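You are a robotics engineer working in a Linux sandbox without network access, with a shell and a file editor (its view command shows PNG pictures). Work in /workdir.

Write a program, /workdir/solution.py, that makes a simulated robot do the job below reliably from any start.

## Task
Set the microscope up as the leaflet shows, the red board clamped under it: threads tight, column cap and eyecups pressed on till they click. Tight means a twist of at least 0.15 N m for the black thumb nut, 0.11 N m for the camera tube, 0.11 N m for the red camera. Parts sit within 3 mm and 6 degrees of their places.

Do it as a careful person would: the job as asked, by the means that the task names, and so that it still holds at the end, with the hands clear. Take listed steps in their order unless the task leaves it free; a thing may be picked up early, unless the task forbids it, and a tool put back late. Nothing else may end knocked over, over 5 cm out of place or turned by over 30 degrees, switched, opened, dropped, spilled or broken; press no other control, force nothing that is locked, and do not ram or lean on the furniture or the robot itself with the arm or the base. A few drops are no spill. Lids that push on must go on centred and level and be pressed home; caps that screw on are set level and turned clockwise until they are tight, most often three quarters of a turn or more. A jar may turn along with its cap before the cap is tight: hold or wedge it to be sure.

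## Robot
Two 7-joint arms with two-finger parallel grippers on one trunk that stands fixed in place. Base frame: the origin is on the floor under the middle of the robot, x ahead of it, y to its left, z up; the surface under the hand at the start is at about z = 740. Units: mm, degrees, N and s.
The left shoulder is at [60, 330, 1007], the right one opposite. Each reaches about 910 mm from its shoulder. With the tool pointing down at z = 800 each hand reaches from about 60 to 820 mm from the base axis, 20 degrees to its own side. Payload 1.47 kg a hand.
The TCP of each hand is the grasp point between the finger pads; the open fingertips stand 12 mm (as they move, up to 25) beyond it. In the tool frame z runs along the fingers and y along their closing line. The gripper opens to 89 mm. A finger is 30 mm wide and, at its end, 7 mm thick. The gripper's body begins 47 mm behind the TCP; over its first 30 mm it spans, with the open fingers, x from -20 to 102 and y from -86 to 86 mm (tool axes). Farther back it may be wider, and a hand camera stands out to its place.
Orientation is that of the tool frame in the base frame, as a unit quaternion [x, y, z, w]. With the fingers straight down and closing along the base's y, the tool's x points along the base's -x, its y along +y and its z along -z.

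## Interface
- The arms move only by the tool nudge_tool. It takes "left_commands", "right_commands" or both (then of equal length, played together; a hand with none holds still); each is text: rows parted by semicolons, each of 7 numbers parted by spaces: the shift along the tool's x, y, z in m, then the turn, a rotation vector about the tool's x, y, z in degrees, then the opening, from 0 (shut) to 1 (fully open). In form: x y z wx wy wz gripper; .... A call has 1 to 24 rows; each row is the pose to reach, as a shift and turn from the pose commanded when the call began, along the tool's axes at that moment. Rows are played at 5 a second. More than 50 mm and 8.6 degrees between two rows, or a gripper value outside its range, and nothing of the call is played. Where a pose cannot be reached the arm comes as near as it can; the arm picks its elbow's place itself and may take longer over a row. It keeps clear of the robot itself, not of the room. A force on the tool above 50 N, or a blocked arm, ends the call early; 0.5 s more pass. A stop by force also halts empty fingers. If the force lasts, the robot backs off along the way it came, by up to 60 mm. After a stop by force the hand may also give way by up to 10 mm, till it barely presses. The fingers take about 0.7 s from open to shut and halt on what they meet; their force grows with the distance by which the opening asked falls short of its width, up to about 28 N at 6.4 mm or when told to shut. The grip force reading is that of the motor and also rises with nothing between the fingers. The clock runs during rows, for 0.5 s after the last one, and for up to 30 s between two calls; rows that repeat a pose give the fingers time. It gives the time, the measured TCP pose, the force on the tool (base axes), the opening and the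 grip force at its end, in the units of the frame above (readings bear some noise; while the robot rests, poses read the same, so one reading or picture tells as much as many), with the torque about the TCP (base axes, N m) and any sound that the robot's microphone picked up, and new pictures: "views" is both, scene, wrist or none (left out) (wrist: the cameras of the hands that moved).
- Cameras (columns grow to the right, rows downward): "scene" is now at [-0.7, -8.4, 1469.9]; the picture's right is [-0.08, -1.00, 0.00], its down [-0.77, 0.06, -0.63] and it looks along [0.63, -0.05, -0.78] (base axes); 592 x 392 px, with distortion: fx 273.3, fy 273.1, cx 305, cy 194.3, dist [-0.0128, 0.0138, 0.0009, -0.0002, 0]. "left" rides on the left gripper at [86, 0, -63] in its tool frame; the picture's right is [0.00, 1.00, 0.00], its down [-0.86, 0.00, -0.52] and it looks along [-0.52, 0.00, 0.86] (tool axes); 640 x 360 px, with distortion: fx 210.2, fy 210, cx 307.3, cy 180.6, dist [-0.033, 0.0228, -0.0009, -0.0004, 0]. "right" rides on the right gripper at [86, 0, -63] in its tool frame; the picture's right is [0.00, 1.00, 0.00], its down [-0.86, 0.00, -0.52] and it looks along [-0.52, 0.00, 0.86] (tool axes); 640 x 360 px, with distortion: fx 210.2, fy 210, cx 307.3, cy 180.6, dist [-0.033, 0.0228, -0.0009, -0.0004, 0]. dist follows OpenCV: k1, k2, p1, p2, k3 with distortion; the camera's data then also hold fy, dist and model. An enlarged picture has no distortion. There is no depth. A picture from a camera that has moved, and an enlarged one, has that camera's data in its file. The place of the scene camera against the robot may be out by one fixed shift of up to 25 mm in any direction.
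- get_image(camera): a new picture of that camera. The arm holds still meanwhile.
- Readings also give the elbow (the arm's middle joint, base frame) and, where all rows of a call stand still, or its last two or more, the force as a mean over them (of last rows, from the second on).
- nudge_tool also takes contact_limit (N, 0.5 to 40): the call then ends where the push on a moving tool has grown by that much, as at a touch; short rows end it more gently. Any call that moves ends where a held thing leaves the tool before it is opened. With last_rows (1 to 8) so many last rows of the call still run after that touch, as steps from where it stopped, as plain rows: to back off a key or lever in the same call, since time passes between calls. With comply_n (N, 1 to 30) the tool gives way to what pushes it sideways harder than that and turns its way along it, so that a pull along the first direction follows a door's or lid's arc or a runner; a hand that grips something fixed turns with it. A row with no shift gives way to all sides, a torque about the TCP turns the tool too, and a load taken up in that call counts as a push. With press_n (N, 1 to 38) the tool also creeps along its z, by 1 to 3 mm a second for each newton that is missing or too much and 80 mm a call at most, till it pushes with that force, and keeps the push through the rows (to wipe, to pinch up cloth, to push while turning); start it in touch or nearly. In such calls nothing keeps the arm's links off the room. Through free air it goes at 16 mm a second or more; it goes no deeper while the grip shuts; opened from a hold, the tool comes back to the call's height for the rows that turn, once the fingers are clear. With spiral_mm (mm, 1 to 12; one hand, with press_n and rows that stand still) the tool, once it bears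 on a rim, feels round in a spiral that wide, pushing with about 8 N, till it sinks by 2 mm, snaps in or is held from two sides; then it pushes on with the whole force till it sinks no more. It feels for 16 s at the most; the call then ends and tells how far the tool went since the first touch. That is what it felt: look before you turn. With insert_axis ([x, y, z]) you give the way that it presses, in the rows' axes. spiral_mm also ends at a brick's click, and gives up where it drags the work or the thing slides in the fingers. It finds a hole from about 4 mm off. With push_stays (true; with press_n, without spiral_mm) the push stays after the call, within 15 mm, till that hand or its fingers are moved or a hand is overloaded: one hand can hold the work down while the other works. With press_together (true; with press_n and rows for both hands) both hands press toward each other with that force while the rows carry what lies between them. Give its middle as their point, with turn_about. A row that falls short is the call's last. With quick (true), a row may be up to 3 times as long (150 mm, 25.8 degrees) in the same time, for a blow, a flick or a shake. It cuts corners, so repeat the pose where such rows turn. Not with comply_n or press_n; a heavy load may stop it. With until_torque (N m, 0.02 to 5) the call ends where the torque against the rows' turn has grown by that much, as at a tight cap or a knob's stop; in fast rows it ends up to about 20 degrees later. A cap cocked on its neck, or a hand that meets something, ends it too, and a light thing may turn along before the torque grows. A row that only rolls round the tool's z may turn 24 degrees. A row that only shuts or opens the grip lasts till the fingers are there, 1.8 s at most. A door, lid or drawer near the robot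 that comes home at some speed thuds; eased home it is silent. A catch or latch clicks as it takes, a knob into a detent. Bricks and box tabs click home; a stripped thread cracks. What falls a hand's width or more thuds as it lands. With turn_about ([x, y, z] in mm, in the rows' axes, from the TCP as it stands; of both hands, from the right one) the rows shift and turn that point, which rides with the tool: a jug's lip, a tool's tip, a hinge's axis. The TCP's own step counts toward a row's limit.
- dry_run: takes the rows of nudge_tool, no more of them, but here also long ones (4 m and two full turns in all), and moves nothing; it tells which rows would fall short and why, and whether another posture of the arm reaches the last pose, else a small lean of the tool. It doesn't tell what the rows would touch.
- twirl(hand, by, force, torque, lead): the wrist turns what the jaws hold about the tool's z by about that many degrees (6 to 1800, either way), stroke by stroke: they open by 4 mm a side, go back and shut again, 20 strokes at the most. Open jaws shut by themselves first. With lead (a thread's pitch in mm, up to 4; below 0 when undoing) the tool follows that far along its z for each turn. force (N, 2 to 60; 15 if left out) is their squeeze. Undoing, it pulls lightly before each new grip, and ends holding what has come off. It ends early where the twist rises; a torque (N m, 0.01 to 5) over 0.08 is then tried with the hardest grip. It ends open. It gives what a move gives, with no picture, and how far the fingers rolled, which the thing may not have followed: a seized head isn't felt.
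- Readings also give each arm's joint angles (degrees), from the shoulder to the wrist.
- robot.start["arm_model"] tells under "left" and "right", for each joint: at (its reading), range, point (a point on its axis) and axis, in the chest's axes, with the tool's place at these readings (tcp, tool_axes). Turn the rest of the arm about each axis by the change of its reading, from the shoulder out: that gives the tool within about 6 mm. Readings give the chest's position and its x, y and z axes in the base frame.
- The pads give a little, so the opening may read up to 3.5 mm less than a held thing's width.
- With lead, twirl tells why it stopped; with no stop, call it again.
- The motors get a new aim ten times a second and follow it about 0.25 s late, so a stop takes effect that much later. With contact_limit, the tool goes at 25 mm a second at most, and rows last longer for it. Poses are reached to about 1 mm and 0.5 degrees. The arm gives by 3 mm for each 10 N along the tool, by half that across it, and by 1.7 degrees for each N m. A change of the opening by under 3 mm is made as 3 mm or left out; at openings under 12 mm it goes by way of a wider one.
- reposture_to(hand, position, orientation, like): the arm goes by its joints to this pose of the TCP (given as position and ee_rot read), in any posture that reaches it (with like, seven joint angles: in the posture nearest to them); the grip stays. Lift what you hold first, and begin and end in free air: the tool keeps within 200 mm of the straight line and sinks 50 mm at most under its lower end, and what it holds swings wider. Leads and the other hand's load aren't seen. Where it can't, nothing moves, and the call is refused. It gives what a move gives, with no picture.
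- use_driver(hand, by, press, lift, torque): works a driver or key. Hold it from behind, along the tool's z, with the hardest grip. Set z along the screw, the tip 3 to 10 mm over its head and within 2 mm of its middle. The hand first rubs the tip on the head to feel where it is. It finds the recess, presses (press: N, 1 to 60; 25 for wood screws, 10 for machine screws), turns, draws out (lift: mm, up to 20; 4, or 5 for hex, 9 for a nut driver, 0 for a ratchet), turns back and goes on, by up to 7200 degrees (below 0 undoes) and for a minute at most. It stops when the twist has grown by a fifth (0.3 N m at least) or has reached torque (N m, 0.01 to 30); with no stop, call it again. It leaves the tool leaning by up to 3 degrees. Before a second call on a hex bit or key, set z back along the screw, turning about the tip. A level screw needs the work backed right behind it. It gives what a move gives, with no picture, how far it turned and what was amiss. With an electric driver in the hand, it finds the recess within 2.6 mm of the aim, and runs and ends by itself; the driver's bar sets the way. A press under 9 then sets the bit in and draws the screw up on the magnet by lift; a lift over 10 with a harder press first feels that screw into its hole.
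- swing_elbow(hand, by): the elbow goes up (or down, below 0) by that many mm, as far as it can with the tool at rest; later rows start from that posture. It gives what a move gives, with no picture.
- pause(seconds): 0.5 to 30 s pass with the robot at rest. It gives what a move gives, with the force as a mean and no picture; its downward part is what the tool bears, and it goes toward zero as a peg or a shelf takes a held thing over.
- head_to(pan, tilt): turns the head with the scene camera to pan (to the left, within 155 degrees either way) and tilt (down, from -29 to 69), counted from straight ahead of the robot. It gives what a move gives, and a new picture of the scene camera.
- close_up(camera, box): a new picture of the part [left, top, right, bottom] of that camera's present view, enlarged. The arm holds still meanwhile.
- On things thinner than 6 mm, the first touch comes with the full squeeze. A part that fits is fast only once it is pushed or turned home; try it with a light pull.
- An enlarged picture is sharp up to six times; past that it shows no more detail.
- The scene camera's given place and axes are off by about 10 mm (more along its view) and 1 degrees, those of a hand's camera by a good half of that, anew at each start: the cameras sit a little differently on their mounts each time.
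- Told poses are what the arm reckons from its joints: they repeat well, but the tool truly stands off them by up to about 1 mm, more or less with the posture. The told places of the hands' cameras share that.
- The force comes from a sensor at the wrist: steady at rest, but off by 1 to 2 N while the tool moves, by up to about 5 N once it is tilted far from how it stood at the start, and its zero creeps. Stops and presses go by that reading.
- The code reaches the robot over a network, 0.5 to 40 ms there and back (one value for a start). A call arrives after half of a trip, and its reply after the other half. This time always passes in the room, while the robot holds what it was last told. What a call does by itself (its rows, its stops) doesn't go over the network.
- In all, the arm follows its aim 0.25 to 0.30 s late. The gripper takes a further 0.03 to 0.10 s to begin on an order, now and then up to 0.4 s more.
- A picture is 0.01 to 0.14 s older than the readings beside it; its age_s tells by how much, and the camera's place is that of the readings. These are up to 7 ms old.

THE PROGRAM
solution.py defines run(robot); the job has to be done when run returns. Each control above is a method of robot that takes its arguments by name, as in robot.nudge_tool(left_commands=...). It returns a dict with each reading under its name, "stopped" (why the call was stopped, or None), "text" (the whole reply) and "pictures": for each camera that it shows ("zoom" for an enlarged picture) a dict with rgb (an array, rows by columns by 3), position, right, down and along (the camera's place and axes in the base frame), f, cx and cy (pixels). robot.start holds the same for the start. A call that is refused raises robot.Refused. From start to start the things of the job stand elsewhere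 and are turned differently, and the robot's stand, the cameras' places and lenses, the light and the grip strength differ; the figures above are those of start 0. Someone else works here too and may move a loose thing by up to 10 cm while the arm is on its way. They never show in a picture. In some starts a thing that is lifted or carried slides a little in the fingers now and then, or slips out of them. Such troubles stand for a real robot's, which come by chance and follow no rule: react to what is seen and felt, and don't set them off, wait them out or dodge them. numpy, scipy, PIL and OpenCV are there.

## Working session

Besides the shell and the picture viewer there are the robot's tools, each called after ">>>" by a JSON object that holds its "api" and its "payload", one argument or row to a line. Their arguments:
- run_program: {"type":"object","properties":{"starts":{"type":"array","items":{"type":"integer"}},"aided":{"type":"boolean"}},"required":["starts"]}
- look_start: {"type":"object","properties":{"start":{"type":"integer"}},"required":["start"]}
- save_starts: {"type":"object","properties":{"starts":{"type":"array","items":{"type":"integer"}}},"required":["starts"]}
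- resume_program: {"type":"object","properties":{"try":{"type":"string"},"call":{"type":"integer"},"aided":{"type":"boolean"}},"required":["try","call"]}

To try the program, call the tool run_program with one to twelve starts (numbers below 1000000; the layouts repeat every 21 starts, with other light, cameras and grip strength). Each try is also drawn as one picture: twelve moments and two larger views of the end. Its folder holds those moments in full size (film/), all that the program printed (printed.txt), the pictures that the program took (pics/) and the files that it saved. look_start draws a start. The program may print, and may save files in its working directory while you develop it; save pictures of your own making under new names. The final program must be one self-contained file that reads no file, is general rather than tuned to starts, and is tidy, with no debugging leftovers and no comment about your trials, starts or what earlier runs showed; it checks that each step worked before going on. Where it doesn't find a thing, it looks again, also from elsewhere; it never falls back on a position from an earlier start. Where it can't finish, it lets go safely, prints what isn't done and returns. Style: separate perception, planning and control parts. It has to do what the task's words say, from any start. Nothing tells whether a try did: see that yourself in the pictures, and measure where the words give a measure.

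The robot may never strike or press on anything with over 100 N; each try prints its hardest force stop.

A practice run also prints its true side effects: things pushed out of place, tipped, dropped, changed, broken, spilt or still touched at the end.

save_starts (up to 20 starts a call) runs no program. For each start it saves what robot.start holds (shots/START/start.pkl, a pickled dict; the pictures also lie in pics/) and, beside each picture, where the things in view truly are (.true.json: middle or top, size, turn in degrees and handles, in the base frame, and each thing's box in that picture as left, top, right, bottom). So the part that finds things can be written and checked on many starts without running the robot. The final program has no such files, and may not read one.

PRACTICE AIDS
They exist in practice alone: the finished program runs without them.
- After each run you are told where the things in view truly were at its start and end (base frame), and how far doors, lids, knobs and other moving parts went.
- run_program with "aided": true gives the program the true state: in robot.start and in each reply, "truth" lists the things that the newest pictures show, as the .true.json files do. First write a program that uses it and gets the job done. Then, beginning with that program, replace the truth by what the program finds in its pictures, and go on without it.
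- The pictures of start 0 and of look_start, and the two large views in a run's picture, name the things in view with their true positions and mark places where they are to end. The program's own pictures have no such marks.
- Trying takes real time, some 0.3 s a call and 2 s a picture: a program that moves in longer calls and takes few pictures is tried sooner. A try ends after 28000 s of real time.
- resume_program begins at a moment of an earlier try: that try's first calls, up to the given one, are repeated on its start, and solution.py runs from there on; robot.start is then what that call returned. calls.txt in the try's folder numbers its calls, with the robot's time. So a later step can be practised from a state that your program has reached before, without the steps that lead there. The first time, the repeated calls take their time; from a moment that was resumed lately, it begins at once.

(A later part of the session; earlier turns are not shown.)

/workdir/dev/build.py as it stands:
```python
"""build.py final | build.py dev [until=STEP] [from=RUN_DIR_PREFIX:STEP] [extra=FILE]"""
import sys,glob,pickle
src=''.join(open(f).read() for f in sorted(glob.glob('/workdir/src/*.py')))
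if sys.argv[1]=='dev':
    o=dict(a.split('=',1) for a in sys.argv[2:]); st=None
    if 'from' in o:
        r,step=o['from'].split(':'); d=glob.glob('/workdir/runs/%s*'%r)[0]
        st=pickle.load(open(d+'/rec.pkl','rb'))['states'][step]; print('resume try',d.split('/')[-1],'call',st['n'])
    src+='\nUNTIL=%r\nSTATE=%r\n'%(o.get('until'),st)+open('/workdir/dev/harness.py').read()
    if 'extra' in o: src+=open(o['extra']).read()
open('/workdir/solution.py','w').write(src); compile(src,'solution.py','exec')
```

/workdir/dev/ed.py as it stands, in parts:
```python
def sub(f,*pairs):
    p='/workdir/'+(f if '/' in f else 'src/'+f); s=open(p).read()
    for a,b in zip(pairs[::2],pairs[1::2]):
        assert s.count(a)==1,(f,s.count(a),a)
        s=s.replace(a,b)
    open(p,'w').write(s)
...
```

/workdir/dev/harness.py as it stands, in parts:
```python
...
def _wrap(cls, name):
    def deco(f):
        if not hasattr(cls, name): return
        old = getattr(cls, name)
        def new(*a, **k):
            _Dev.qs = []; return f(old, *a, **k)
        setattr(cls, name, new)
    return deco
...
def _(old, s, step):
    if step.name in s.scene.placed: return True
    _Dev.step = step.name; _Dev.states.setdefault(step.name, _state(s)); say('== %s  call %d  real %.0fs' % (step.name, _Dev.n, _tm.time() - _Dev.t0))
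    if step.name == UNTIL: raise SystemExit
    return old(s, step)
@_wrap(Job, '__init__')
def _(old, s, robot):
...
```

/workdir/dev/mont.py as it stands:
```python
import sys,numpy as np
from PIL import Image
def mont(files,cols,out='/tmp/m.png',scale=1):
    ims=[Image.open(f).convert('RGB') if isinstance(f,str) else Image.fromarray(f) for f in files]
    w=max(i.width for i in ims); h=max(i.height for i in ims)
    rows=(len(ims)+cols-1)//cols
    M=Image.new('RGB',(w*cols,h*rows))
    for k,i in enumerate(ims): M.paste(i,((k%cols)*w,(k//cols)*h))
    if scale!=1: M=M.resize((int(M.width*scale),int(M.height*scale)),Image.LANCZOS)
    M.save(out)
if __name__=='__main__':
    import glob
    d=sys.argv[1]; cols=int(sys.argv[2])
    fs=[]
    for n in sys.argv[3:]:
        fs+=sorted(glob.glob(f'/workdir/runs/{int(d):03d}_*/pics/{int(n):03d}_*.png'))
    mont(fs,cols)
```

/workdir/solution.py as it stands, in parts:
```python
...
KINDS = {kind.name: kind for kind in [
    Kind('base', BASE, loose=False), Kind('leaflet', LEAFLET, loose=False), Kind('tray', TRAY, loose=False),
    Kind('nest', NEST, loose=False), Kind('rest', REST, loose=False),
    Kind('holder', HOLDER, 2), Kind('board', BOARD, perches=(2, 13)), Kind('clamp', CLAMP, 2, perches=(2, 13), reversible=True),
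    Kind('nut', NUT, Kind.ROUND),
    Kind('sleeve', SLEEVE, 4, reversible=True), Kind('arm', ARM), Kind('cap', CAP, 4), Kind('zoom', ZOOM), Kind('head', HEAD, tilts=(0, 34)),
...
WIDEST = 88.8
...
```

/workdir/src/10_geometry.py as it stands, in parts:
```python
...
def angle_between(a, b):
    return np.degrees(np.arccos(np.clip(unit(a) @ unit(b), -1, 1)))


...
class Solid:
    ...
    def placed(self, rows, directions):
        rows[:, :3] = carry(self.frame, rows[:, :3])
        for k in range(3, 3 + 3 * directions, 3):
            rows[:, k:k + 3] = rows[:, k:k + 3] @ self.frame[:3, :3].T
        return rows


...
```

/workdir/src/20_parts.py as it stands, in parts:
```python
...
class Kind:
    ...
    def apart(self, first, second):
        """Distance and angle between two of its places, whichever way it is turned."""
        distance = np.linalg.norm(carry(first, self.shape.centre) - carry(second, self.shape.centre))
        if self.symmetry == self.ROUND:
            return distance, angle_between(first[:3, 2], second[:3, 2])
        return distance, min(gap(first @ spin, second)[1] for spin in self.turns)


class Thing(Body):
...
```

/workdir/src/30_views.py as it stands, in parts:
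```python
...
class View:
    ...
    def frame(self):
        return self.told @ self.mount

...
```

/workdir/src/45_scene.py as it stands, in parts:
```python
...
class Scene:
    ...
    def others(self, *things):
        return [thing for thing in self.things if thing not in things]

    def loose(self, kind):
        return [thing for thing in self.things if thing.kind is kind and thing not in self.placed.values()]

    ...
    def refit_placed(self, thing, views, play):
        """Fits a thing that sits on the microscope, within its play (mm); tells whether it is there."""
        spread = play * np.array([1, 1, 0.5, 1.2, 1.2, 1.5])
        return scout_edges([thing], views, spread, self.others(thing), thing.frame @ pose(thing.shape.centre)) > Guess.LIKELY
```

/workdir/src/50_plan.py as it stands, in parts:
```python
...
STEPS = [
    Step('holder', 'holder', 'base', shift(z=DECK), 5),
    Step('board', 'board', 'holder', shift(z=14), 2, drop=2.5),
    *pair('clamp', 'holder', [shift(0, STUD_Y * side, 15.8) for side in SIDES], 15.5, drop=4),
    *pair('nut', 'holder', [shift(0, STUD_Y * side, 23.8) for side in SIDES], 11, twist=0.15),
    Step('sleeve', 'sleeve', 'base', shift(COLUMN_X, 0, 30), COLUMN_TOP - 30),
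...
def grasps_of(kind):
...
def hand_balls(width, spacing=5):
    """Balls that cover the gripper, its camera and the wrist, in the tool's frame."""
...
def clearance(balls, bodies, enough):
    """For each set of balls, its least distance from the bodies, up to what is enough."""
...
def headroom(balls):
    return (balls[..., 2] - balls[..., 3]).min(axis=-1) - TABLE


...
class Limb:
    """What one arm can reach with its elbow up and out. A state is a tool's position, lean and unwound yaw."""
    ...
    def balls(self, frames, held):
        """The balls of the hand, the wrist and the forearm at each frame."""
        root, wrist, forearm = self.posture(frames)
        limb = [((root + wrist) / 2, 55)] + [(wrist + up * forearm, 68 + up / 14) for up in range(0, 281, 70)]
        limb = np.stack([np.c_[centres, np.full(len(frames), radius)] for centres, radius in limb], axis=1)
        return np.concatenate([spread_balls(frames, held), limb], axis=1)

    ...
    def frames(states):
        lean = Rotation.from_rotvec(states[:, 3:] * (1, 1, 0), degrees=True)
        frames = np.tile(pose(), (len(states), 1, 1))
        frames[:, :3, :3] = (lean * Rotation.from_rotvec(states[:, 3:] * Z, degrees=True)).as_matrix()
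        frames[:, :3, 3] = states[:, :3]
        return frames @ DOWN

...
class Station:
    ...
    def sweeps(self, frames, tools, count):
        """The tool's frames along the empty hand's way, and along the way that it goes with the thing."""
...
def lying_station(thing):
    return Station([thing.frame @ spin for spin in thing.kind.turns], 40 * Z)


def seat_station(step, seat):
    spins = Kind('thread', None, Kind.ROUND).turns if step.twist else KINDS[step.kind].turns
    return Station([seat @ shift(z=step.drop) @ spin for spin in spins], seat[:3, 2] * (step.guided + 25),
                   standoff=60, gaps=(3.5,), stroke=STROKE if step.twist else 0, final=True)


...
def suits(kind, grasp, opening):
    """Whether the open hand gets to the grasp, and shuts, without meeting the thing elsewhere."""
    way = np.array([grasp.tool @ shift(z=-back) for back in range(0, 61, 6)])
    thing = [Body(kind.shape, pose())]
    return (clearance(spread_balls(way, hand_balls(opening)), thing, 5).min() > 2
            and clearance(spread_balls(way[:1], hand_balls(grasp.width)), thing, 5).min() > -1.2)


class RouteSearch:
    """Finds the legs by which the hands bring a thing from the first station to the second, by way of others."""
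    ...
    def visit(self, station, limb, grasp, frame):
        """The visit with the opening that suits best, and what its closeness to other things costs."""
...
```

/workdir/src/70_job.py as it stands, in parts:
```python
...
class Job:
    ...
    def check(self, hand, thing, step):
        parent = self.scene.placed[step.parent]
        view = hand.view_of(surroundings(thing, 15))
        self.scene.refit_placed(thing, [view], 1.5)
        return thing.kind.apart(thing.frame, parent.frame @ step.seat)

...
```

```bash
cd /workdir; cat src/40_search.py; cat dev/rp.py dev/sh.py
```

```text
# =====================================================================================
# Perception: finding things by their paints
# =====================================================================================

# For each paint: its ranges of brightness, blueness and redness, measured from the table's colour.
PAINTS = {
    'table': ((-0.60, 0.60), (-0.10, 0.08), (-0.15, 0.15)),
    'dark': ((-9.00, -0.58), (-0.15, 0.60), (-0.25, 0.30)),
    'gloss': ((-9.00, -0.33), (0.20, 0.50), (-0.25, 0.30)),
    'pale': ((-0.65, 2.00), (0.06, 0.28), (-0.15, 0.20)),
    'metal': ((-0.80, 2.00), (-0.10, 0.40), (-0.15, 0.20)),
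    'grey': ((-0.70, 0.30), (0.25, 0.45), (-0.10, 0.20)),
    'glass': ((-0.90, 0.30), (0.36, 0.90), (-0.10, 0.25)),
    'red': ((-1.60, 0.40), (-1.50, 0.10), (0.35, 9.00)),
    'blue': ((-1.60, 0.50), (0.70, 9.00), (-0.50, 0.50)),
    'print': ((-9.00, 1.00), (0.07, 0.30), (-0.15, 0.20))}
PAINT_BLUR = (0.2, 0.06, 0.1)


def tones(rgb, table_colour):
    red, green, blue = np.moveaxis(np.log(rgb / table_colour + 0.05), -1, 0)
    brightness = (red + green + blue) / 3
    return np.array([brightness, blue - red - 0.1 * brightness.clip(min=-0.3), red + blue - 2 * green], np.float32)


def table_colour_of(views):
    """The commonest colour of the table's level in the middle of the robot's reach."""
    grid = np.array(list(product(range(430, 830, 10), range(-500, 500, 10), [TABLE])))
    colours = []
    for view in views:
        pixels = view.project(grid)
        columns, rows = pixels[view.holds(pixels)].astype(int).T
        colours.append(cv2.blur(view.rgb, (5, 5))[rows, columns])
    colours = np.vstack(colours).astype(float)
    warmth = np.log((colours[:, 0] + 5) / (colours[:, 2] + 5))
    bright = colours.mean(axis=1) > 0.75 * np.percentile(colours.mean(axis=1), 60)
    near = np.abs(warmth - np.percentile(warmth[bright], 75)) < 0.06
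    return np.median(colours[bright & near], axis=0)


class Evidence:
    """How well each paint fits each pixel of a view, and how well what has been found explains it."""

    SHRINK = 2

    def __init__(self, view, outline=None):
        self.view = view
        small = cv2.resize(view.rgb, tuple(view.size // self.SHRINK), interpolation=cv2.INTER_AREA)
        self.tones = tones(cv2.GaussianBlur(small.astype(np.float32), (0, 0), 0.5), view.camera.table_colour)
        self.tones[0] -= self.usual(0, self.match('table'), 40)
        self.fits = np.array([self.match(paint) for paint in PAINTS])
        self.explained, self.tray = np.maximum(self.backdrop('table'), 0.3), self.backdrop('grey')
        self.fit('metal')[:] *= 0.85 - 0.3 * self.explained
        self.fit('dark')[:] = np.maximum(self.fit('dark'), 0.9 * self.fit('gloss'))
        self.depth = np.full(self.explained.shape, np.inf, np.float32)
        self.depth[[0, -1]] = self.depth[:, [0, -1]] = 0
        if outline is not None:
            self.explained[~self.patch(outline)] = 1.0
        for body in view.cover:
            self.explain(body)

    def match(self, paint):
        return np.prod([np.clip(np.minimum(tone - low, high - tone) / blur + 0.5, 0, 1)
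                        for tone, (low, high), blur in zip(self.tones, PAINTS[paint], PAINT_BLUR)], axis=0)

    def usual(self, index, weight, reach):
        """The weighted mean of one tone round each pixel."""
        def smooth(image):
            return cv2.blur(cv2.blur(image, (reach, reach)), (reach, reach))
        mean = np.sum(weight * self.tones[index]) / (weight.sum() + 100)
        return (smooth(weight * self.tones[index]) + 0.02 * mean) / (smooth(weight) + 0.02)

    def backdrop(self, paint):
        """How much each pixel looks like the even surface of this paint round it, or like a shadow on it."""
        brighter, bluer = (self.tones[index] - self.usual(index, self.fit(paint), 30) for index in (0, 1))
        misfit = (brighter / np.where(brighter > 0, 0.25, 0.4)) ** 2 + (bluer / 0.08) ** 2
        return np.exp(-misfit ** 2) * self.fit(paint)

    def fit(self, paint):
        return self.fits[list(PAINTS).index(paint)]

    def patch(self, points):
        """The pixels inside the convex hull of the points."""
        mask = np.zeros(self.explained.shape, np.uint8)
        pixels = (self.view.project(points) + 0.5) / self.SHRINK - 0.5
        hull = cv2.convexHull(np.round(pixels.clip(-2e4, 2e4) * 4).astype(np.int32))
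        return cv2.fillConvexPoly(mask, hull, 1, shift=2) > 0

    def explain(self, body):
        """Enters a body that has been found, so that nothing else is seen in it or behind it."""
        for solid in body.shape.solids:
            corners = carry(body.frame, solid.corners())
            depths = carry(inverse(self.view.frame), corners)[:, 2]
            if depths.max() < 10:
                continue
            inside = self.patch(corners)
            around = cv2.dilate(inside.astype(np.uint8), np.ones((5, 5), np.uint8)) > 0
            fit = {'print': 1.0 - 0.4 * self.fit('dark'), 'grey': self.tray}.get(solid.paint, self.fit(solid.paint))
            self.explained[around] = np.maximum(self.explained, fit)[around]
            if not solid.bore or solid.high - solid.low > 2 * solid.bore:
                self.depth[inside] = np.minimum(self.depth[inside], depths.max())

    def gains(self, probe, frames):
        """Area (mm2) by which the probe at each frame explains more of the view, and its area in view."""
        gain, area = np.zeros((2, len(frames)))
        view, (height, width) = self.view, self.explained.shape
        into = inverse(view.frame)
        centres = frames[:, :3, :3] @ probe.centre + frames[:, :3, 3]
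        depths = carry(into, centres)[:, 2]
        border = -0.7 * probe.radius * view.focal / np.maximum(depths, 1)[:, None]
        shown = np.flatnonzero(view.holds(view.project(centres), border) & (depths > 20))
        lens = np.array([[view.focal, 0, view.middle[0] + 0.5], [0, view.focal, view.middle[1] + 0.5], [0, 0, 1]])
        lens[:2] /= self.SHRINK
        for chunk in np.array_split(shown, len(shown) * len(probe.paints) // 100000 + 1):
            column, row, depth = ((lens @ into[:3] @ frames[chunk]).astype(np.float32) @ probe.points).swapaxes(0, 1)
            depth = np.maximum(depth, 1)
            pixel = ((row / depth).clip(0, height - 1).astype(np.int32) * width
                     + (column / depth).clip(0, width - 1).astype(np.int32))
            sight = np.einsum('nij,ni->nj', frames[chunk, :3, :3], view.eye - centres[chunk])
            weight, front = probe.weights[(sight @ Probe.SIGHTS.T).argmax(axis=1)], self.depth.take(pixel)
            better = self.fits.take(pixel + probe.paints * (height * width)) - self.explained.take(pixel)
            gain[chunk] = np.sum(weight * better * (depth < front), axis=1)
            area[chunk] = np.sum(weight * (front > 0), axis=1)
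        return gain, area


class Probe:
    """A sample of a shape's surface, with the area that each point shows toward each side."""

    SIGHTS = unit([(np.cos(2.4 * k) * np.sqrt(1 - z * z), np.sin(2.4 * k) * np.sqrt(1 - z * z), z)
                   for k, z in enumerate(np.linspace(-0.99, 0.99, 120))])

    def __init__(self, shape, count):
        points, normals, paints = shape.skin
        names, totals = np.unique(paints, return_counts=True)
        quotas = np.minimum(np.ceil(count * np.sqrt(totals) / np.sqrt(totals).sum()), totals).astype(int)
        chosen = np.concatenate([self.spread(np.flatnonzero(paints == name), points + 3 * normals, quota)
                                 for name, quota in zip(names, quotas)])
        points, normals = points[chosen], normals[chosen]
        areas = np.repeat(totals / quotas, quotas) * shape.spacing ** 2
        facing = (self.SIGHTS @ normals.T).clip(min=0)
        for sight, row in zip(self.SIGHTS, facing):
            row[row > 0] *= ~shape.hides((points + 0.5 * normals)[row > 0], shape.centre + 1e4 * sight)
        self.weights = (facing * areas).astype(np.float32)
        self.points = np.c_[points, np.ones(len(points))].T.astype(np.float32)
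        self.paints = np.array([list(PAINTS).index(paint) for paint in paints[chosen]], np.int32)
        self.centre, self.radius = shape.centre, shape.radius

    @staticmethod
    def spread(indices, points, count):
        """Some of the indices whose points lie far apart."""
        chosen, distance = [], np.full(len(indices), np.inf)
        for _ in range(count):
            chosen.append(indices[distance.argmax()])
            distance = np.minimum(distance, np.linalg.norm(points[indices] - points[chosen[-1]], axis=1))
        return chosen

    def score(self, frames, evidence):
        """For each frame: the area newly explained in a typical view, and its share of the area shown."""
        gain, area = np.sum([item.gains(self, frames) for item in evidence], axis=0)
        whole = self.weights.sum(axis=1).mean()
        share = gain / (area + 0.7 * whole)
        return share * whole, share


probe_of = lru_cache(maxsize=None)(Probe)


def climb(shape, frame, evidence, spread, settle=None, axes=np.eye(3), points=400):
    """The frame, searched round the given one within the spread, at which the shape explains most pixels."""
    probe, chance = probe_of(shape, points), np.random.default_rng(0)
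    middle, scatter = np.zeros(6), np.diag(np.array(spread, float))
    evidence = [item for item in evidence if item.gains(probe, frame[None])[1][0] > 0]
    for _ in range(10):
        steps = chance.normal(size=(80, len(scatter))) @ scatter
        twists = middle + steps * (np.arange(80) > 0)[:, None]
        frames = np.tile(frame, (len(twists), 1, 1))
        frames[:, :3, :3] = Rotation.from_rotvec(twists[:, 3:] @ axes.T, degrees=True).as_matrix() @ frame[:3, :3]
        centres = carry(frame, shape.centre) + twists[:, :3] @ axes.T
        frames[:, :3, 3] = centres - frames[:, :3, :3] @ shape.centre
        if settle:
            lowest = (frames[:, 2, :3] @ shape.hull.T).min(axis=1) + frames[:, 2, 3]
            frames[:, 2, 3] += lowest.clip(*settle) - lowest
        pixels = np.zeros(len(frames))
        for item in evidence:
            pixels += item.gains(probe, frames)[0] / item.view.pixel_size(centres) ** 2
        best = np.argsort(-pixels)[:12]
        scatter = np.vstack([0.5 * np.linalg.qr(scatter, mode='r'), (twists[best] - middle) / 4])
        middle = twists[best[:6]].mean(axis=0)
    return frames[best[0]]


def sweep(kind, rest, evidence, outline, others, count):
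    """A few distinct places inside the outline at which a thing of this kind may lie in this attitude."""
    def scatter(yaws, spots):
        frames = np.array([turn(Z, yaw) @ rest for yaw in yaws]).repeat(len(spots), axis=0)
        frames[:, :3, 3] += np.tile(spots, (len(yaws), 1))
        return frames

    step = np.clip(kind.shape.radius / 7, 4, 14)
    low, high = outline.min(axis=0), outline.max(axis=0)
    spots = np.array(list(product(*(np.arange(low[k], high[k], step) for k in (0, 1)), np.add(TABLE, kind.perches))))
    spots = spots[inside(outline, spots) > 5]
    for other in others:
        spots[other.distance(spots * (1, 1, 0) + (TABLE + DECK - 3) * Z) < 0, 2] = TABLE + DECK + 3
        spots = spots[other.distance(spots + 12 * Z) > 0]
    span = 360 / kind.symmetry if abs(rest[2, 2]) > 0.99 else 360
    yaws = np.arange(0, span, 12 if span > 15 else 15) if kind.loose else np.arange(-30, 31, 6)
    rough = probe_of(kind.shape, 40).score(scatter(yaws[::5], spots), evidence)[0]
    rough = np.where(rough == 0, -np.inf, rough).reshape(-1, len(spots)).max(axis=0)
    frames = scatter(yaws, spots[np.argsort(-rough)[:250]])
    scores = probe_of(kind.shape, 200).score(frames, evidence)[0]
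    centres = frames[:, :3, :3] @ kind.shape.centre + frames[:, :3, 3]
    turns = np.array(kind.turns)[:, :3, :3]
    chosen = []
    while len(chosen) < count and scores.max() > -np.inf:
        best = scores.argmax()
        chosen.append(frames[best])
        alike = np.einsum('nij,kij->nk', frames[:, :3, :3], frames[best, :3, :3] @ turns).max(axis=1) > 2.4
        scores[alike & (np.linalg.norm(centres - centres[best], axis=1) < 5 * step)] = -np.inf
    return chosen


@dataclass
class Guess:
    thing: Thing
    gain: float = 0.0
    share: float = 0.0
    support: float = 0.0

    LIKELY, SURE, CLEAR = 0.2, 0.38, 0.5

    def weigh(self, evidence):
        (self.gain,), (self.share,) = probe_of(self.thing.shape, 400).score(self.thing.frame[None], evidence)
        return self

    @property
    def odds(self):
        return 1 - 0.2 * min(self.thing.kind.oddness(self.thing.frame) / 30, 1)

    @property
    def merit(self):
        return self.gain * max(self.support - 0.1, 0.01) * self.odds


def views_of(body, evidence, most=4):
    """The views that show the body largest and nearest to their middle."""
    def worth(view):
        off = np.abs(view.project(body.centre) / view.size - 0.5).max()
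        return (1.2 - off) / view.pixel_size(body.centre)
    views = [item.view for item in evidence if item.gains(probe_of(body.shape, 50), body.frame[None])[1][0] > 0]
    return sorted(views, key=worth, reverse=True)[:most]


def variants(kind, frame, evidence, tipped):
    """Guesses near the frame that suit the paints: with its tilt, a little off it and, if asked, far off it."""
    if not kind.loose:
        level = TABLE + kind.shape.hull[:, 2].min()
        return [Guess(Thing(kind, climb(kind.shape, frame, evidence, (9, 9, 0, 0, 0, 4), (level, level))))]
    middle, lowest = pose(carry(frame, kind.shape.centre)), carry(frame, kind.shape.hull)[:, 2].min()
    starts = [(frame, 0), (frame, 14)]
    starts += [(middle @ turn(turn(Z, side)[:3, 0], 35) @ inverse(middle) @ frame, 10) for side in range(0, 360, 60) if tipped]
    return [Guess(Thing(kind, climb(kind.shape, start, evidence, (3, 3, 3, tilt, tilt, 7), (TABLE, max(TABLE + 15, lowest + 12)))))
            for start, tilt in starts]


def best_of(guesses, evidence, others):
    """Fits the edges of each guess, and gives the one that suits the views best."""
    for guess in guesses:
        thing = guess.thing
        slack = (3, 3, 2, 4, 4, 8) if thing.kind.loose else (8, 8, 0.5, 0.1, 0.1, 4)
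        sightings = [(thing, view) for view in views_of(thing, evidence)]
        guess.support = fit_edges(sightings, [FreeBody([thing], slack)], others, COARSE_TO_FINE[thing.kind.loose:])
        thing.frame = thing.kind.righted(thing.frame)
        guess.weigh(evidence)
    return max(guesses, key=lambda guess: guess.merit)


def best_guess(kind, evidence, outline, others, thorough):
    """The place that suits a thing of this kind best, by its paints and then by its edges."""
    guesses = [Guess(Thing(kind, pose()))]
    for rest in kind.rests:
        usual = kind.oddness(rest) < 5
        if usual or thorough:
            frames = sweep(kind, rest, evidence, outline, others, (4, 10)[thorough] if usual else 1)
            for rank, frame in enumerate(frames):
                guesses += variants(kind, frame, evidence, thorough and usual and rank < 2)
    guesses.sort(key=lambda guess: -guess.weigh(evidence).gain * guess.odds)
    least = guesses[0].gain * (0 if thorough else 0.5)
    return best_of([guess for guess in guesses[:30 if thorough else 6] if guess.gain >= least], evidence, others)


def find_things(kinds, evidence, outline, known=()):
    """Finds one thing for each of the kinds where it can, those that explain most first."""
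    wanted, found, guesses, doubtful = list(kinds), [], {}, set()
    hopes = dict.fromkeys(wanted, np.inf)
    while wanted:
        kind = max(wanted, key=lambda kind: guesses[kind].merit if kind in guesses else 0.6 * hopes[kind])
        guess = guesses.pop(kind, None)
        if guess and guess.support < Guess.SURE and kind.loose and kind not in doubtful:
            doubtful.add(kind)
        elif guess:
            wanted.remove(kind)
            if guess.share > 0.02 and guess.support > Guess.LIKELY:
                found.append(guess)
                for item in evidence:
                    item.explain(guess.thing)
                guesses = {kind: other for kind, other in guesses.items()
                           if other.weigh(evidence).gain >= hopes[kind] - 0.25 * abs(hopes[kind])}
        else:
            others = [*known, *(item.thing for item in found)]
            guesses[kind] = best_guess(kind, evidence, outline, others, kind in doubtful)
            hopes[kind] = guesses[kind].gain
    return found


def table_outline(evidence):
    """Points all round the part of the table that the views show."""
    xs, ys = np.arange(250, 1200, 5.0), np.arange(-1000, 1000, 5.0)
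    grid = np.stack(np.broadcast_arrays(xs[:, None], ys, TABLE), axis=-1)
    seen = np.zeros(grid.shape[:2], np.uint8)
    for item in evidence:
        pixels = (item.view.project(grid) / item.SHRINK).astype(np.float32)
        seen |= cv2.remap(item.fit('table'), pixels, None, cv2.INTER_NEAREST) > 0.8
    seen = cv2.morphologyEx(seen, cv2.MORPH_OPEN, np.ones((5, 5), np.uint8))
    _, labels = cv2.connectedComponents(cv2.morphologyEx(seen, cv2.MORPH_CLOSE, np.ones((3, 3), np.uint8)))
    top = grid[labels == np.bincount(labels[seen > 0]).argmax()]
    return top[ConvexHull(top[:, :2]).vertices]


def calibrate_mount(views):
    """Sets the mount of the views so that the fingers appear where they are; gives the share of edges that agree."""
    mount, told, fingers = views[0].mount, views[0].told, views[0].cover[0]
    views = [view.uncovered() for view in views]
    shifts = np.array(list(product(np.arange(-13, 13.5), np.arange(-13, 13.5), np.arange(-20, 21, 1.5))), np.float32)
    mount[:], contrast = pose(), np.zeros(len(shifts))
    for view in views:
        dark = cv2.GaussianBlur(Evidence(view).fit('dark'), (0, 0), 1.5)
        _, points, _, outward, _ = visible_edges(fingers, view)
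        points, outward = carry(fingers.frame, points), outward @ fingers.frame[:3, :3].T
        free = ~fingers.hides(view.eye + 3 * (points + 0.6 * outward - view.eye), view.eye)
        for side in SIDES:
            local = carry(inverse(told), (points - 0.8 * side * outward)[free]).astype(np.float32) - shifts[:, None]
            pixels = (view.middle + view.focal * local[..., :2] / local[..., 2:]) / Evidence.SHRINK
            contrast += side * cv2.remap(dark, pixels.astype(np.float32), None, cv2.INTER_LINEAR,
                                         borderMode=cv2.BORDER_REPLICATE).sum(axis=1)
    tries = []
    for depth, first in product((0, -1.5, 1.5, -3, 3), (0, 1)):
        level = np.flatnonzero(shifts[:, 2] == np.clip(shifts[contrast.argmax(), 2] + depth, -20, 19))
        mount[:] = pose(shifts[level[contrast[level].argmax()]])
        stages = ((2.0, 0.8), (1.2, 0.4), (0.8, 0.2), (0.6, 0.1))[first:]
        tries.append((fit_edges([(fingers, view) for view in views], [FreeMount(mount)], (), stages), mount.copy()))
    support, mount[:] = max(tries, key=lambda item: item[0])
    return support
"""rp.py RUN [STEP [UNTIL]]: replays a recorded try offline through the present code (log to stdout)"""
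import sys,glob,pickle,numpy as np
from PIL import Image
d=sorted(glob.glob('/workdir/runs/%s*'%sys.argv[1]))[0]; R=pickle.load(open(d+'/rec.pkl','rb'))
Zs=sorted(glob.glob(d+'/pics/*_zoom.png'),key=lambda f:int(f.split('/')[-1].split('_')[0])); Zs=Zs[len(Zs)-sum(x[0]=='close_up' for x in R['replies']):]
n0=R['resumed']['n'] if R['resumed'] else 0
st=R['states'][sys.argv[2]] if len(sys.argv)>2 and sys.argv[2]!='-' else R['resumed']
class Refused(Exception): pass
class Fake:
    Refused=Refused
    def __init__(s):
        s.i=st['n']-n0 if st else 0; s.k=sum(x[0]=='close_up' for x in R['replies'][:s.i])
        s.start=dict(R['start'])
        for x in R['replies'][:s.i]:
            if isinstance(x[2],dict) and 'left_position' in x[2]: s.start=dict(x[2])
    def __getattr__(s,name):
        def call(**k):
            if s.i>=len(R['replies']): raise SystemExit
            n,_,q=R['replies'][s.i]
            if n!=name: print('DIVERGED at',s.i+n0+1,name,'vs',n); raise SystemExit
            s.i+=1
            if isinstance(q,str): raise Refused(q)
            q=dict(q)
            if n=='close_up': q['pictures']={'zoom':dict(q['pictures']['zoom'],rgb=np.array(Image.open(Zs[s.k]).convert('RGB')))}; s.k+=1
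            return q
        return call
ns={'UNTIL':sys.argv[3] if len(sys.argv)>3 else None,'STATE':st,'__name__':'__main__'}
for f in sorted(glob.glob('/workdir/src/*.py'))+['/workdir/dev/harness.py']: exec(compile(open(f).read(),f,'exec'),ns)
D=ns['_Dev']; D.f=sys.stdout; D.quiet=True; F=Fake(); D.npic=F.k
ns['run'](F)
pickle.dump(D.shots,open('/tmp/shots.pkl','wb'))
"""sh.py RUN shot... [raw] [gN] : overlays of logged fits"""
from lib import *
from PIL import Image
def rundir(r): return sorted(glob.glob('/workdir/runs/%s*'%r))[0]
def rec(r): return pickle.load(open(rundir(r)+'/rec.pkl','rb'))
def zooms(r): return sorted(glob.glob(rundir(r)+'/pics/*_zoom.png'),key=lambda f:int(f.split('/')[-1].split('_')[0]))
def view_of_shot(r,R,s):
    Zs=zooms(r); n=sum(x[0]=='close_up' for x in R['replies'])
    p=dict(s['meta'][0]); p['rgb']=np.array(Image.open(Zs[len(Zs)-n+s['index']]).convert('RGB'))
    c=Camera(p,pose()); c.offset=np.zeros(3); c.mount[:]=s['mount']; return View(p,c,s['meta'][1])
if __name__=='__main__':
    r=sys.argv[1]; R=rec(r); ims=[]; g=1.3
    if 'rp' in sys.argv: R['shots']=pickle.load(open('/tmp/shots.pkl','rb'))
    for a in sys.argv[2:]:
        if a[0]=='g': g=float(a[1:])
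    for a in sys.argv[2:]:
        if not a[0].isdigit(): continue
        s=R['shots'][int(a.rstrip('r'))]; v=view_of_shot(r,R,s); T=[Thing(KINDS[n],f) for n,f in s['things']]; O=[Thing(KINDS[n],f) for n,f in s['others']]
        im=overlay(v,[] if a[-1]=='r' else T,others=O,gain=g); cv2.putText(im,'%s %s #%d'%(a,s['tag'],s['n']),(4,14),0,.5,(255,255,0),1); ims.append(im)
    mont(ims,min(len(ims),3 if len(ims)!=4 else 2))
```

```bash
cd /workdir; ls runs | tail -8; ls runs/013_start1; cat dev/ed.py; export OMP_NUM_THREADS=1 OPENBLAS_NUM_THREADS=1; cd dev; timeout 500 python3 rp.py 013_start1 2>&1 | cut -c1-260 | tail -50
```

```text
008_start18
008_start19
009_start1
010_start1
011_start1
012_start0
013_start0
013_start1
calls.txt
film
film.png
log.txt
pics
printed.txt
rec.pkl
solution.py
def sub(f,*pairs):
    p='/workdir/'+(f if '/' in f else 'src/'+f); s=open(p).read()
    for a,b in zip(pairs[::2],pairs[1::2]):
        assert s.count(a)==1,(f,s.count(a),a)
        s=s.replace(a,b)
    open(p,'w').write(s)
def between(f,a,b,new):
    "replace from a up to (not including) b"
    p='/workdir/'+(f if '/' in f else 'src/'+f); s=open(p).read()
    assert s.count(a)==1,(f,s.count(a),a)
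    i=s.index(a); j=s.index(b,i+len(a)) if b else len(s)
    open(p,'w').write(s[:i]+new+s[j:])
  #5 t17 nudge l9 p(516.7 510.3 1048.2) F(-0.3 0.4 -0.3) T(-0.06 -0.05 0.00) w88.8 g0  
  #9 t19 nudge l6 p(516.4 300.9 1049.5) F(0.1 0.8 0.0) T(-0.12 0.01 -0.01) w88.8 g0  
  #11 t22 nudge l6 p(516.9 91.0 1050.1) F(0.0 0.3 0.1) T(-0.05 0.00 0.00) w88.8 g0  
  #13 t24 nudge l5 p(684.4 89.8 1049.9) F(0.0 0.4 0.0) T(-0.07 0.00 -0.01) w88.8 g0  
  #15 t27 nudge l6 p(685.2 299.8 1049.7) F(-0.2 0.1 0.3) T(-0.04 -0.01 -0.01) w88.8 g0  
  #17 t28 nudge l6 p(684.6 510.3 1049.7) F(0.0 0.1 -0.1) T(-0.03 0.00 0.00) w88.8 g0  
  #19 t32 nudge l11 p(299.7 478.8 1059.2) F(-0.1 0.1 0.1) T(-0.03 0.00 -0.01) w88.8 g0  
  #20 t33 repos l1 p(299.9 478.6 1059.0) F(0.0 0.0 0.1) T(-0.01 0.01 0.00) w88.8 g0  
  #21 t36 nudge r9 p(514.9 -561.0 1050.9) F(-0.2 -0.1 0.1) T(0.01 -0.03 0.00) w88.8 g0  
  #25 t38 nudge r6 p(516.0 -340.6 1050.3) F(-0.1 0.2 0.0) T(-0.03 -0.01 0.01) w88.8 g0  
  #27 t40 nudge r6 p(515.3 -120.3 1050.4) F(0.2 -0.5 0.1) T(0.06 0.02 0.00) w88.8 g0  
  #29 t42 nudge r5 p(684.8 -119.5 1051.0) F(-0.5 -0.1 -0.3) T(0.02 -0.08 0.00) w88.8 g0  
  #31 t44 nudge r6 p(685.2 -338.5 1050.4) F(-0.5 -0.2 -0.4) T(0.04 -0.09 0.00) w88.8 g0  
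  #33 t46 nudge r6 p(685.7 -560.1 1049.8) F(-0.5 -0.3 -0.3) T(0.03 -0.07 0.01) w88.8 g0  
  #35 t49 nudge r11 p(299.6 -478.8 1060.4) F(-0.5 0.1 0.1) T(-0.02 -0.06 0.00) w88.8 g0  
  #36 t51 repos r1 p(300.0 -478.9 1060.3) F(-0.1 0.0 0.0) T(0.00 -0.01 0.00) w88.8 g0  
 survey 37s 24 leaflet(954 -302 870) t0; base(637 -40 849) t0; tray(504 -347 749) t0; rest(627 355 748) t0; nest(527 181 751) t0; sleeve(895 181 795) t0; arm(705 393 777) t10; holder(642 -397 758) t0; head(471 66 784) t0; camera(501 -590 762) t0; zoom(700 228 
 mounts ['(2.92 -2.81 -0.26 0.36 -0.08 0.19)', '(2.84 7.79 -1.12 -0.43 0.41 -0.11)']
== holder  call 36  real 47s
 plan 0.5s right w52 g0/0.4 (642,-396,740 l0 r75 o66)>(601,-39,758 l0 r118 o59)
  #37 t83 nudge r10 p(641.1 -398.1 907.2) F(0.5 0.0 0.0) T(-0.01 0.06 0.00) w88.8 g0  
 refit holder True (643.1 -392.5 757.5) tilt 0.0 d (0.9 4.1 -0.0) a0.1 q(0.76 0.67) shot 12
  #39 t85 nudge r3 p(643.8 -398.6 831.7) F(-0.1 0.2 0.1) T(-0.02 -0.02 0.00) w66.0 g0  
 refit holder True (643.7 -394.6 757.5) tilt 0.0 d (0.7 -2.0 -0.0) a0.1 q(0.61 0.67) shot 13
  #41 t86 nudge r2 p(643.0 -394.8 799.3) F(-0.1 0.1 -0.1) T(-0.01 -0.02 0.01) w66.0 g0  
  #42 t89 nudge r10 p(643.6 -394.6 769.1) F(-0.3 0.0 0.1) T(0.00 -0.03 0.01) w66.0 g0 {'contact_limit': 6} 
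  #43 t90 nudge r1 p(643.4 -394.5 769.2) F(-1.1 -0.1 0.6) T(0.11 -0.04 0.05) w52.0 g28  
  #44 t92 nudge r4 p(643.3 -394.6 809.2) F(-0.1 0.0 -2.5) T(0.00 -0.01 0.00) w52.0 g28  
  #45 t97 nudge r19 p(601.1 -41.4 817.6) F(-0.2 0.2 -2.6) T(-0.02 -0.02 0.00) w52.0 g28  
 held True (-1.3 -0.1 0.5 0.1 0.2 -0.1) q(0.69) shot 14
 stand True base (602.4 -38.1 739.9 0.0 -0.0 -0.3) q(0.74) shot 16
  #48 t98 nudge r2 p(601.8 -32.5 802.1) F(-0.1 -0.1 -2.5) T(0.02 -0.01 0.01) w52.0 g28  
  #49 t101 nudge r11 p(601.8 -32.3 794.9) F(-0.6 0.0 -1.3) T(0.07 0.01 0.03) w52.0 g28 {'contact_limit': 5} stopped in row 8 (right hand): TOUCH
 lower left 5.2
  #50 t109 nudge r3 p(602.1 -37.4 788.5) F(-0.3 0.0 -2.3) T(0.04 -0.03 0.02) w52.0 g28 {'press_n': 10, 'spiral_mm': 4} the right tool went since the first touch: [-0.1, -5.6, -5.7] | stopped in row 3 (right hand): it sank and bears again, or is held from two s
  #51 t110 nudge r1 p(602.3 -37.1 788.5) F(-0.3 -0.2 -2.5) T(0.03 -0.04 0.01) w52.0 g28  
  #52 t111 nudge r1 p(602.2 -37.4 795.5) F(0.0 0.1 -2.6) T(-0.02 0.01 0.00) w52.0 g28  
  #53 t112 nudge r6 p(602.3 -36.9 790.1) F(-1.7 -1.3 1.8) T(0.02 -0.06 -0.01) w52.0 g28 {'contact_limit': 5} 
 lower left 0.4
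  #54 t113 nudge r1 p(602.2 -37.2 788.6) F(-0.4 0.0 -2.8) T(0.01 -0.05 0.01) w52.0 g28  
  #55 t114 nudge r1 p(602.5 -36.9 789.8) F(-0.3 0.0 -0.1) T(0.00 -0.04 0.00) w58.4 g0  
  #56 t116 nudge r5 p(602.2 -34.6 849.5) F(-0.4 -0.1 -0.2) T(0.02 -0.06 0.01) w58.4 g0  
 placed holder True (0.7 1.3 0.0 1.7 0.1 -0.2) q(0.71) shot 17
 check felt (-0.3 -1.4 -1.0 -1.8 0.1 0.5) seen (0.4 -0.1 -1.0 -0.0 0.2 0.2) q(0.71) shot 17
  #58 t120 nudge r15 p(299.0 -480.3 1061.6) F(-0.4 0.1 -0.1) T(-0.01 -0.05 0.02) w58.4 g0  
  #59 t121 repos r1 p(299.1 -479.9 1061.3) F(-0.3 0.1 0.0) T(-0.01 -0.05 0.00) w58.4 g0  
== board  call 59  real 51s
 !! TROUBLE no hand can take it
! 59 board no hand can take it
calls 60 placed 1 real 52s
```

View /workdir/start0/pics/000_scene.png

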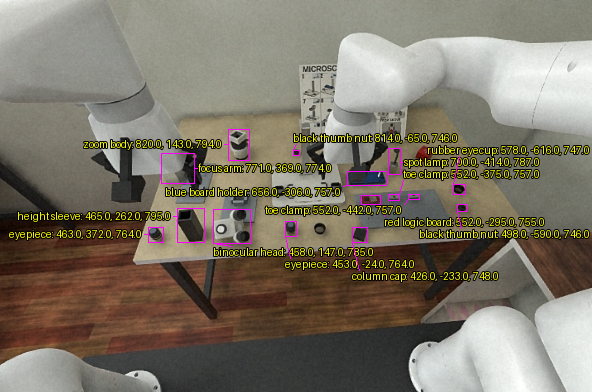

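```bash
cd /workdir/dev; cat lib.py | head -40; cat > why.py <<'E'
"""why.py RUN STEP [rp]: why the route search fails"""
from lib import *
import pickle,glob,sys
from collections import Counter
def scene_of(r,step):
    d=sorted(glob.glob('/workdir/runs/%s*'%r))[0]; st=pickle.load(open(d+'/rec.pkl','rb'))['states'][step]
    sc=Scene(); sc.things=[Thing(KINDS[n],np.array(f)) for n,f in st['things']]; sc.placed={k:sc.things[i] for k,i in st['placed'].items()}; sc.outline=np.array(st['outline']); return sc
LIMBS=[Limb(n,(60,330*s,1007)) for n,s in (('left',1),('right',-1))]
def why(sc,thing,station):
    holds=[(l,g) for l in LIMBS for g in grasps_of(thing.kind)]
    S=RouteSearch(thing.kind,[station],holds,sc.others(thing)); H=S.hopes[0]
    print('hopeful',np.isfinite(H).sum(),'of',H.size)
    out=[]
    for k in np.argsort(H.ravel())[:60]:
        h,s=divmod(k,H.shape[1])
        if np.isinf(H[h,s]): break
        l,g=holds[h]; fr=station.frames[s]; c,v=S.visit(station,l,g,fr); tool=fr@g.tool
        empty,laden=station.sweeps(fr,tool,13); op=round(min(g.width+7,WIDEST),1)
        b=np.concatenate([l.balls(empty,hand_balls(op)),l.balls(laden,hand_balls(g.width))])
        cl=sorted((round(float(clearance(b,[o],12).min()),1),o.kind.name) for o in sc.others(thing))[:2]
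        out.append((c+H[h,s],'%s w%d lean%d hope %.1f cost %.1f suits %s %s head %.1f'%(l.name,g.width,angle_between(g.tool[:3,2],-Z),H[h,s],c,suits(thing.kind,g,op),cl,headroom(b).min())))
    for c,t in sorted(out,key=lambda x:x[0])[:6]: print('  ',t)
if __name__=='__main__':
    sc=scene_of(sys.argv[1],sys.argv[2]); step=next(s for s in STEPS if s.name==sys.argv[2])
    for t in sc.loose(KINDS[step.kind]):
        print('PICK',t.centre,angle_between(t.frame[:3,2],Z)); why(sc,t,lying_station(t))
    print('PUT'); why(sc,t,seat_station(step,sc.placed[step.parent].frame@step.seat))
E
export OMP_NUM_THREADS=1 OPENBLAS_NUM_THREADS=1; python3 why.py 013_start1 board
```

```text
import glob,sys,pickle,time,json
sys.path.insert(0,'/workdir/dev')
def load_src(ns,upto='99'):
    for f in sorted(glob.glob('/workdir/src/*.py')):
        if f.split('/')[-1][:2]<=upto: exec(compile(open(f).read(),f,'exec'),ns)
load_src(globals())
from mont import mont
np.set_printoptions(precision=2,suppress=True,linewidth=170)
def log(n): return pickle.load(open(glob.glob('/workdir/runs/%03d_*/log.pkl'%n)[0],'rb'))
def overlay(view,bodies,k=1,crop=None,others=(),flip=True,gain=1.0):
    im=cv2.resize((255*(view.rgb/255.)**(1/gain)).astype(np.uint8),None,fx=k,fy=k,interpolation=cv2.INTER_CUBIC); al=[]
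    for b in bodies:
        i,l,t,_,_=visible_edges(b,view,[o for o in list(bodies)+list(others) if o is not b])
        if not len(l): continue
        P=carry(b.frame,l); uv=view.project(P); al.append(uv)
        d=t@b.frame[:3,:3].T*b.shape.spacing*.2
        for a,c in zip(view.project(P-d),view.project(P+d)):
            cv2.line(im,tuple(np.round(((a+.5)*k-.5)*16).astype(int).tolist()),tuple(np.round(((c+.5)*k-.5)*16).astype(int).tolist()),(0,255,0),1,cv2.LINE_AA,4)
    if crop and al:
        uv=np.vstack(al); c=(uv.min(0)+uv.max(0))/2*k; h=max((uv.max(0)-uv.min(0)).max()*k/2*1.12,20)
        s=crop/2/h; im=cv2.warpAffine(im,np.array([[s,0,crop/2-s*c[0]],[0,s,crop/2-s*c[1]]]),(crop,crop),flags=cv2.INTER_AREA if s<1 else cv2.INTER_LINEAR)
    return im[::-1,::-1].copy() if flip else im
PICK [ 540.68 -252.36  753.66] 0.7136582145480527
hopeful 296 of 788
   right w34 lean0 hope 0.0 cost 2.6 suits True [(1.9, 'tray'), (12.0, 'arm')] head 9.1
   right w34 lean0 hope 0.7 cost 2.6 suits True [(1.9, 'tray'), (12.0, 'arm')] head 9.1
   right w62 lean0 hope 2.7 cost 0.6 suits True [(4.9, 'tray'), (12.0, 'arm')] head 12.2
   right w62 lean0 hope 2.7 cost 0.6 suits True [(4.9, 'tray'), (12.0, 'arm')] head 12.2
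   right w34 lean0 hope 2.7 cost 0.6 suits True [(4.9, 'tray'), (12.0, 'arm')] head 12.1
   right w62 lean7 hope 3.0 cost 0.7 suits True [(4.8, 'tray'), (12.0, 'arm')] head 12.1
PUT
hopeful 3 of 788
   right w34 lean0 hope 0.0 cost inf suits True [(0.3, 'holder'), (10.0, 'base')] head 32.1
   left w34 lean0 hope 0.0 cost inf suits True [(0.3, 'holder'), (10.0, 'base')] head 32.1
   right w34 lean0 hope 1.9 cost inf suits True [(0.3, 'holder'), (10.0, 'base')] head 32.1
```

```bash
cd /workdir/dev; python3 - <<'E'
from ed import *
sub('50_plan.py',"2, drop=2.5)","2, drop=3.2)")
sub('dev/harness.py',"""    return old(s, step)
@_wrap(Job, '__init__')""","""    if step.parent not in s.scene.placed: return
    try: return old(s, step)
    except Trouble: pass
@_wrap(Job, '__init__')""")
sub('70_job.py',"""        self.scene.refit_placed(thing, [view], 1.5)
        return thing.kind.apart(thing.frame, parent.frame @ step.seat)""","""        self.scene.refit_placed(thing, [view], 1.5)
        return thing.kind.apart(thing.frame, parent.frame @ step.seat)""")
E
python3 build.py dev until=arm
```

```text
(no output)
```

>>> {"api": "run_program", "payload": {
  "starts": [0,1]
}}

```text
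start 0: the program ran to its end; ended at 509 s after 317 calls; force stops 0; side effects: none; picture: runs/014_start0/film.png
truly, at the start (base frame, mm): blue board holder middle [656.0, -306.0, 757.0], turned -91.0 degrees; red logic board middle [552.0, -295.0, 755.0], turned -90.0 degrees; toe clamp middle [552.0, -375.0, 757.0], turned -90.0 degrees; toe clamp middle [552.0, -442.0, 757.0], turned -90.0 degrees; height sleeve middle [465.0, 262.0, 795.0], turned 3.0 degrees; focus arm middle [771.0, 369.0, 774.0], turned 81.0 degrees; zoom body middle [820.0, 143.0, 794.0], turned -128.0 degrees; binocular head middle [458.0, 147.0, 785.0], turned 8.0 degrees; eyepiece middle [463.0, 372.0, 764.0], turned 115.0 degrees; eyepiece middle [453.0, -24.0, 764.0], turned 3.0 degrees; spot lamp middle [700.0, -414.0, 787.0], turned -12.0 degrees; spot lamp middle [781.0, -247.0, 787.0], turned -15.0 degrees; black thumb nut middle [814.0, -65.0, 746.0], turned -76.0 degrees; black thumb nut middle [498.0, -590.0, 746.0], turned 148.0 degrees; column cap middle [426.0, -233.0, 748.0], turned -29.0 degrees; rubber eyecup middle [578.0, -616.0, 747.0], turned 32.0 degrees
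truly, at the end (base frame, mm): blue board holder middle [602.0, -90.0, 777.0], turned -90.0 degrees; red logic board middle [602.0, -90.0, 776.0], turned -89.0 degrees; toe clamp middle [602.0, -46.0, 780.0], turned 91.0 degrees; toe clamp middle [602.0, -133.0, 780.0], turned -89.0 degrees; height sleeve middle [699.0, -90.0, 825.0], turned 0.0 degrees; focus arm middle [771.0, 369.0, 774.0], turned 81.0 degrees; zoom body middle [820.0, 143.0, 794.0], turned -128.0 degrees; binocular head middle [458.0, 147.0, 785.0], turned 8.0 degrees; eyepiece middle [463.0, 372.0, 764.0], turned 115.0 degrees; eyepiece middle [453.0, -24.0, 764.0], turned 3.0 degrees; spot lamp middle [700.0, -414.0, 787.0], turned -12.0 degrees; spot lamp middle [781.0, -247.0, 787.0], turned -15.0 degrees; black thumb nut middle [864.0, -24.0, 746.0], turned -76.0 degrees; black thumb nut middle [498.0, -590.0, 746.0], turned 148.0 degrees; column cap middle [426.0, -233.0, 748.0], turned -29.0 degrees; rubber eyecup middle [578.0, -616.0, 747.0], turned 32.0 degrees
! 120 left nut the fingers did not get hold of it
! 152 left nut no hand can take it
! 180 left nut no hand can take it
! 208 left nut left nut
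! 208 right nut no hand can take it
! 236 right nut no hand can take it
! 264 right nut no hand can take it
! 292 right nut right nut
calls 317 placed 5 real 504s

start 1: the program ran to its end; ended at 729 s after 338 calls; force stops 0; side effects: none; picture: runs/014_start1/film.png
truly, at the start (base frame, mm): blue board holder middle [643.0, -396.0, 757.0], turned 98.0 degrees; red logic board middle [542.0, -252.0, 755.0], turned -91.0 degrees; toe clamp middle [541.0, -332.0, 757.0], turned -91.0 degrees; toe clamp middle [540.0, -399.0, 757.0], turned -91.0 degrees; height sleeve middle [895.0, 180.0, 795.0], turned 159.0 degrees; focus arm middle [706.0, 392.0, 777.0], turned 71.0 degrees; zoom body middle [694.0, 234.0, 794.0], turned 2.0 degrees; binocular head middle [472.0, 65.0, 785.0], turned 0.0 degrees; eyepiece middle [479.0, 453.0, 764.0], turned 7.0 degrees; eyepiece middle [649.0, 147.0, 764.0], turned -34.0 degrees; spot lamp middle [683.0, -535.0, 787.0], turned 14.0 degrees; spot lamp middle [725.0, -294.0, 787.0], turned -32.0 degrees; black thumb nut middle [453.0, -28.0, 746.0], turned -55.0 degrees; black thumb nut middle [631.0, -208.0, 746.0], turned 43.0 degrees; column cap middle [501.0, -113.0, 748.0], turned -153.0 degrees; rubber eyecup middle [467.0, -255.0, 753.0], turned 91.0 degrees
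truly, at the end (base frame, mm): blue board holder middle [602.0, -40.0, 777.0], turned 90.0 degrees; red logic board middle [602.0, -40.0, 776.0], turned -90.0 degrees; toe clamp middle [602.0, 5.0, 780.0], turned -91.0 degrees; toe clamp middle [601.0, -84.0, 780.0], turned 90.0 degrees; height sleeve middle [699.0, -40.0, 825.0], turned 179.0 degrees; focus arm middle [706.0, 392.0, 777.0], turned 71.0 degrees; zoom body middle [694.0, 234.0, 794.0], turned 2.0 degrees; binocular head middle [472.0, 65.0, 785.0], turned 0.0 degrees; eyepiece middle [479.0, 453.0, 764.0], turned 7.0 degrees; eyepiece middle [649.0, 147.0, 764.0], turned -34.0 degrees; spot lamp middle [683.0, -535.0, 787.0], turned 14.0 degrees; spot lamp middle [725.0, -294.0, 787.0], turned -32.0 degrees; black thumb nut middle [602.0, 4.0, 793.0], turned -42.0 degrees; black thumb nut middle [602.0, -84.0, 793.0], turned 39.0 degrees; column cap middle [501.0, -113.0, 748.0], turned -153.0 degrees; rubber eyecup middle [467.0, -255.0, 753.0], turned 91.0 degrees
! 283 sleeve it is not where it was
calls 338 placed 7 real 818s
```

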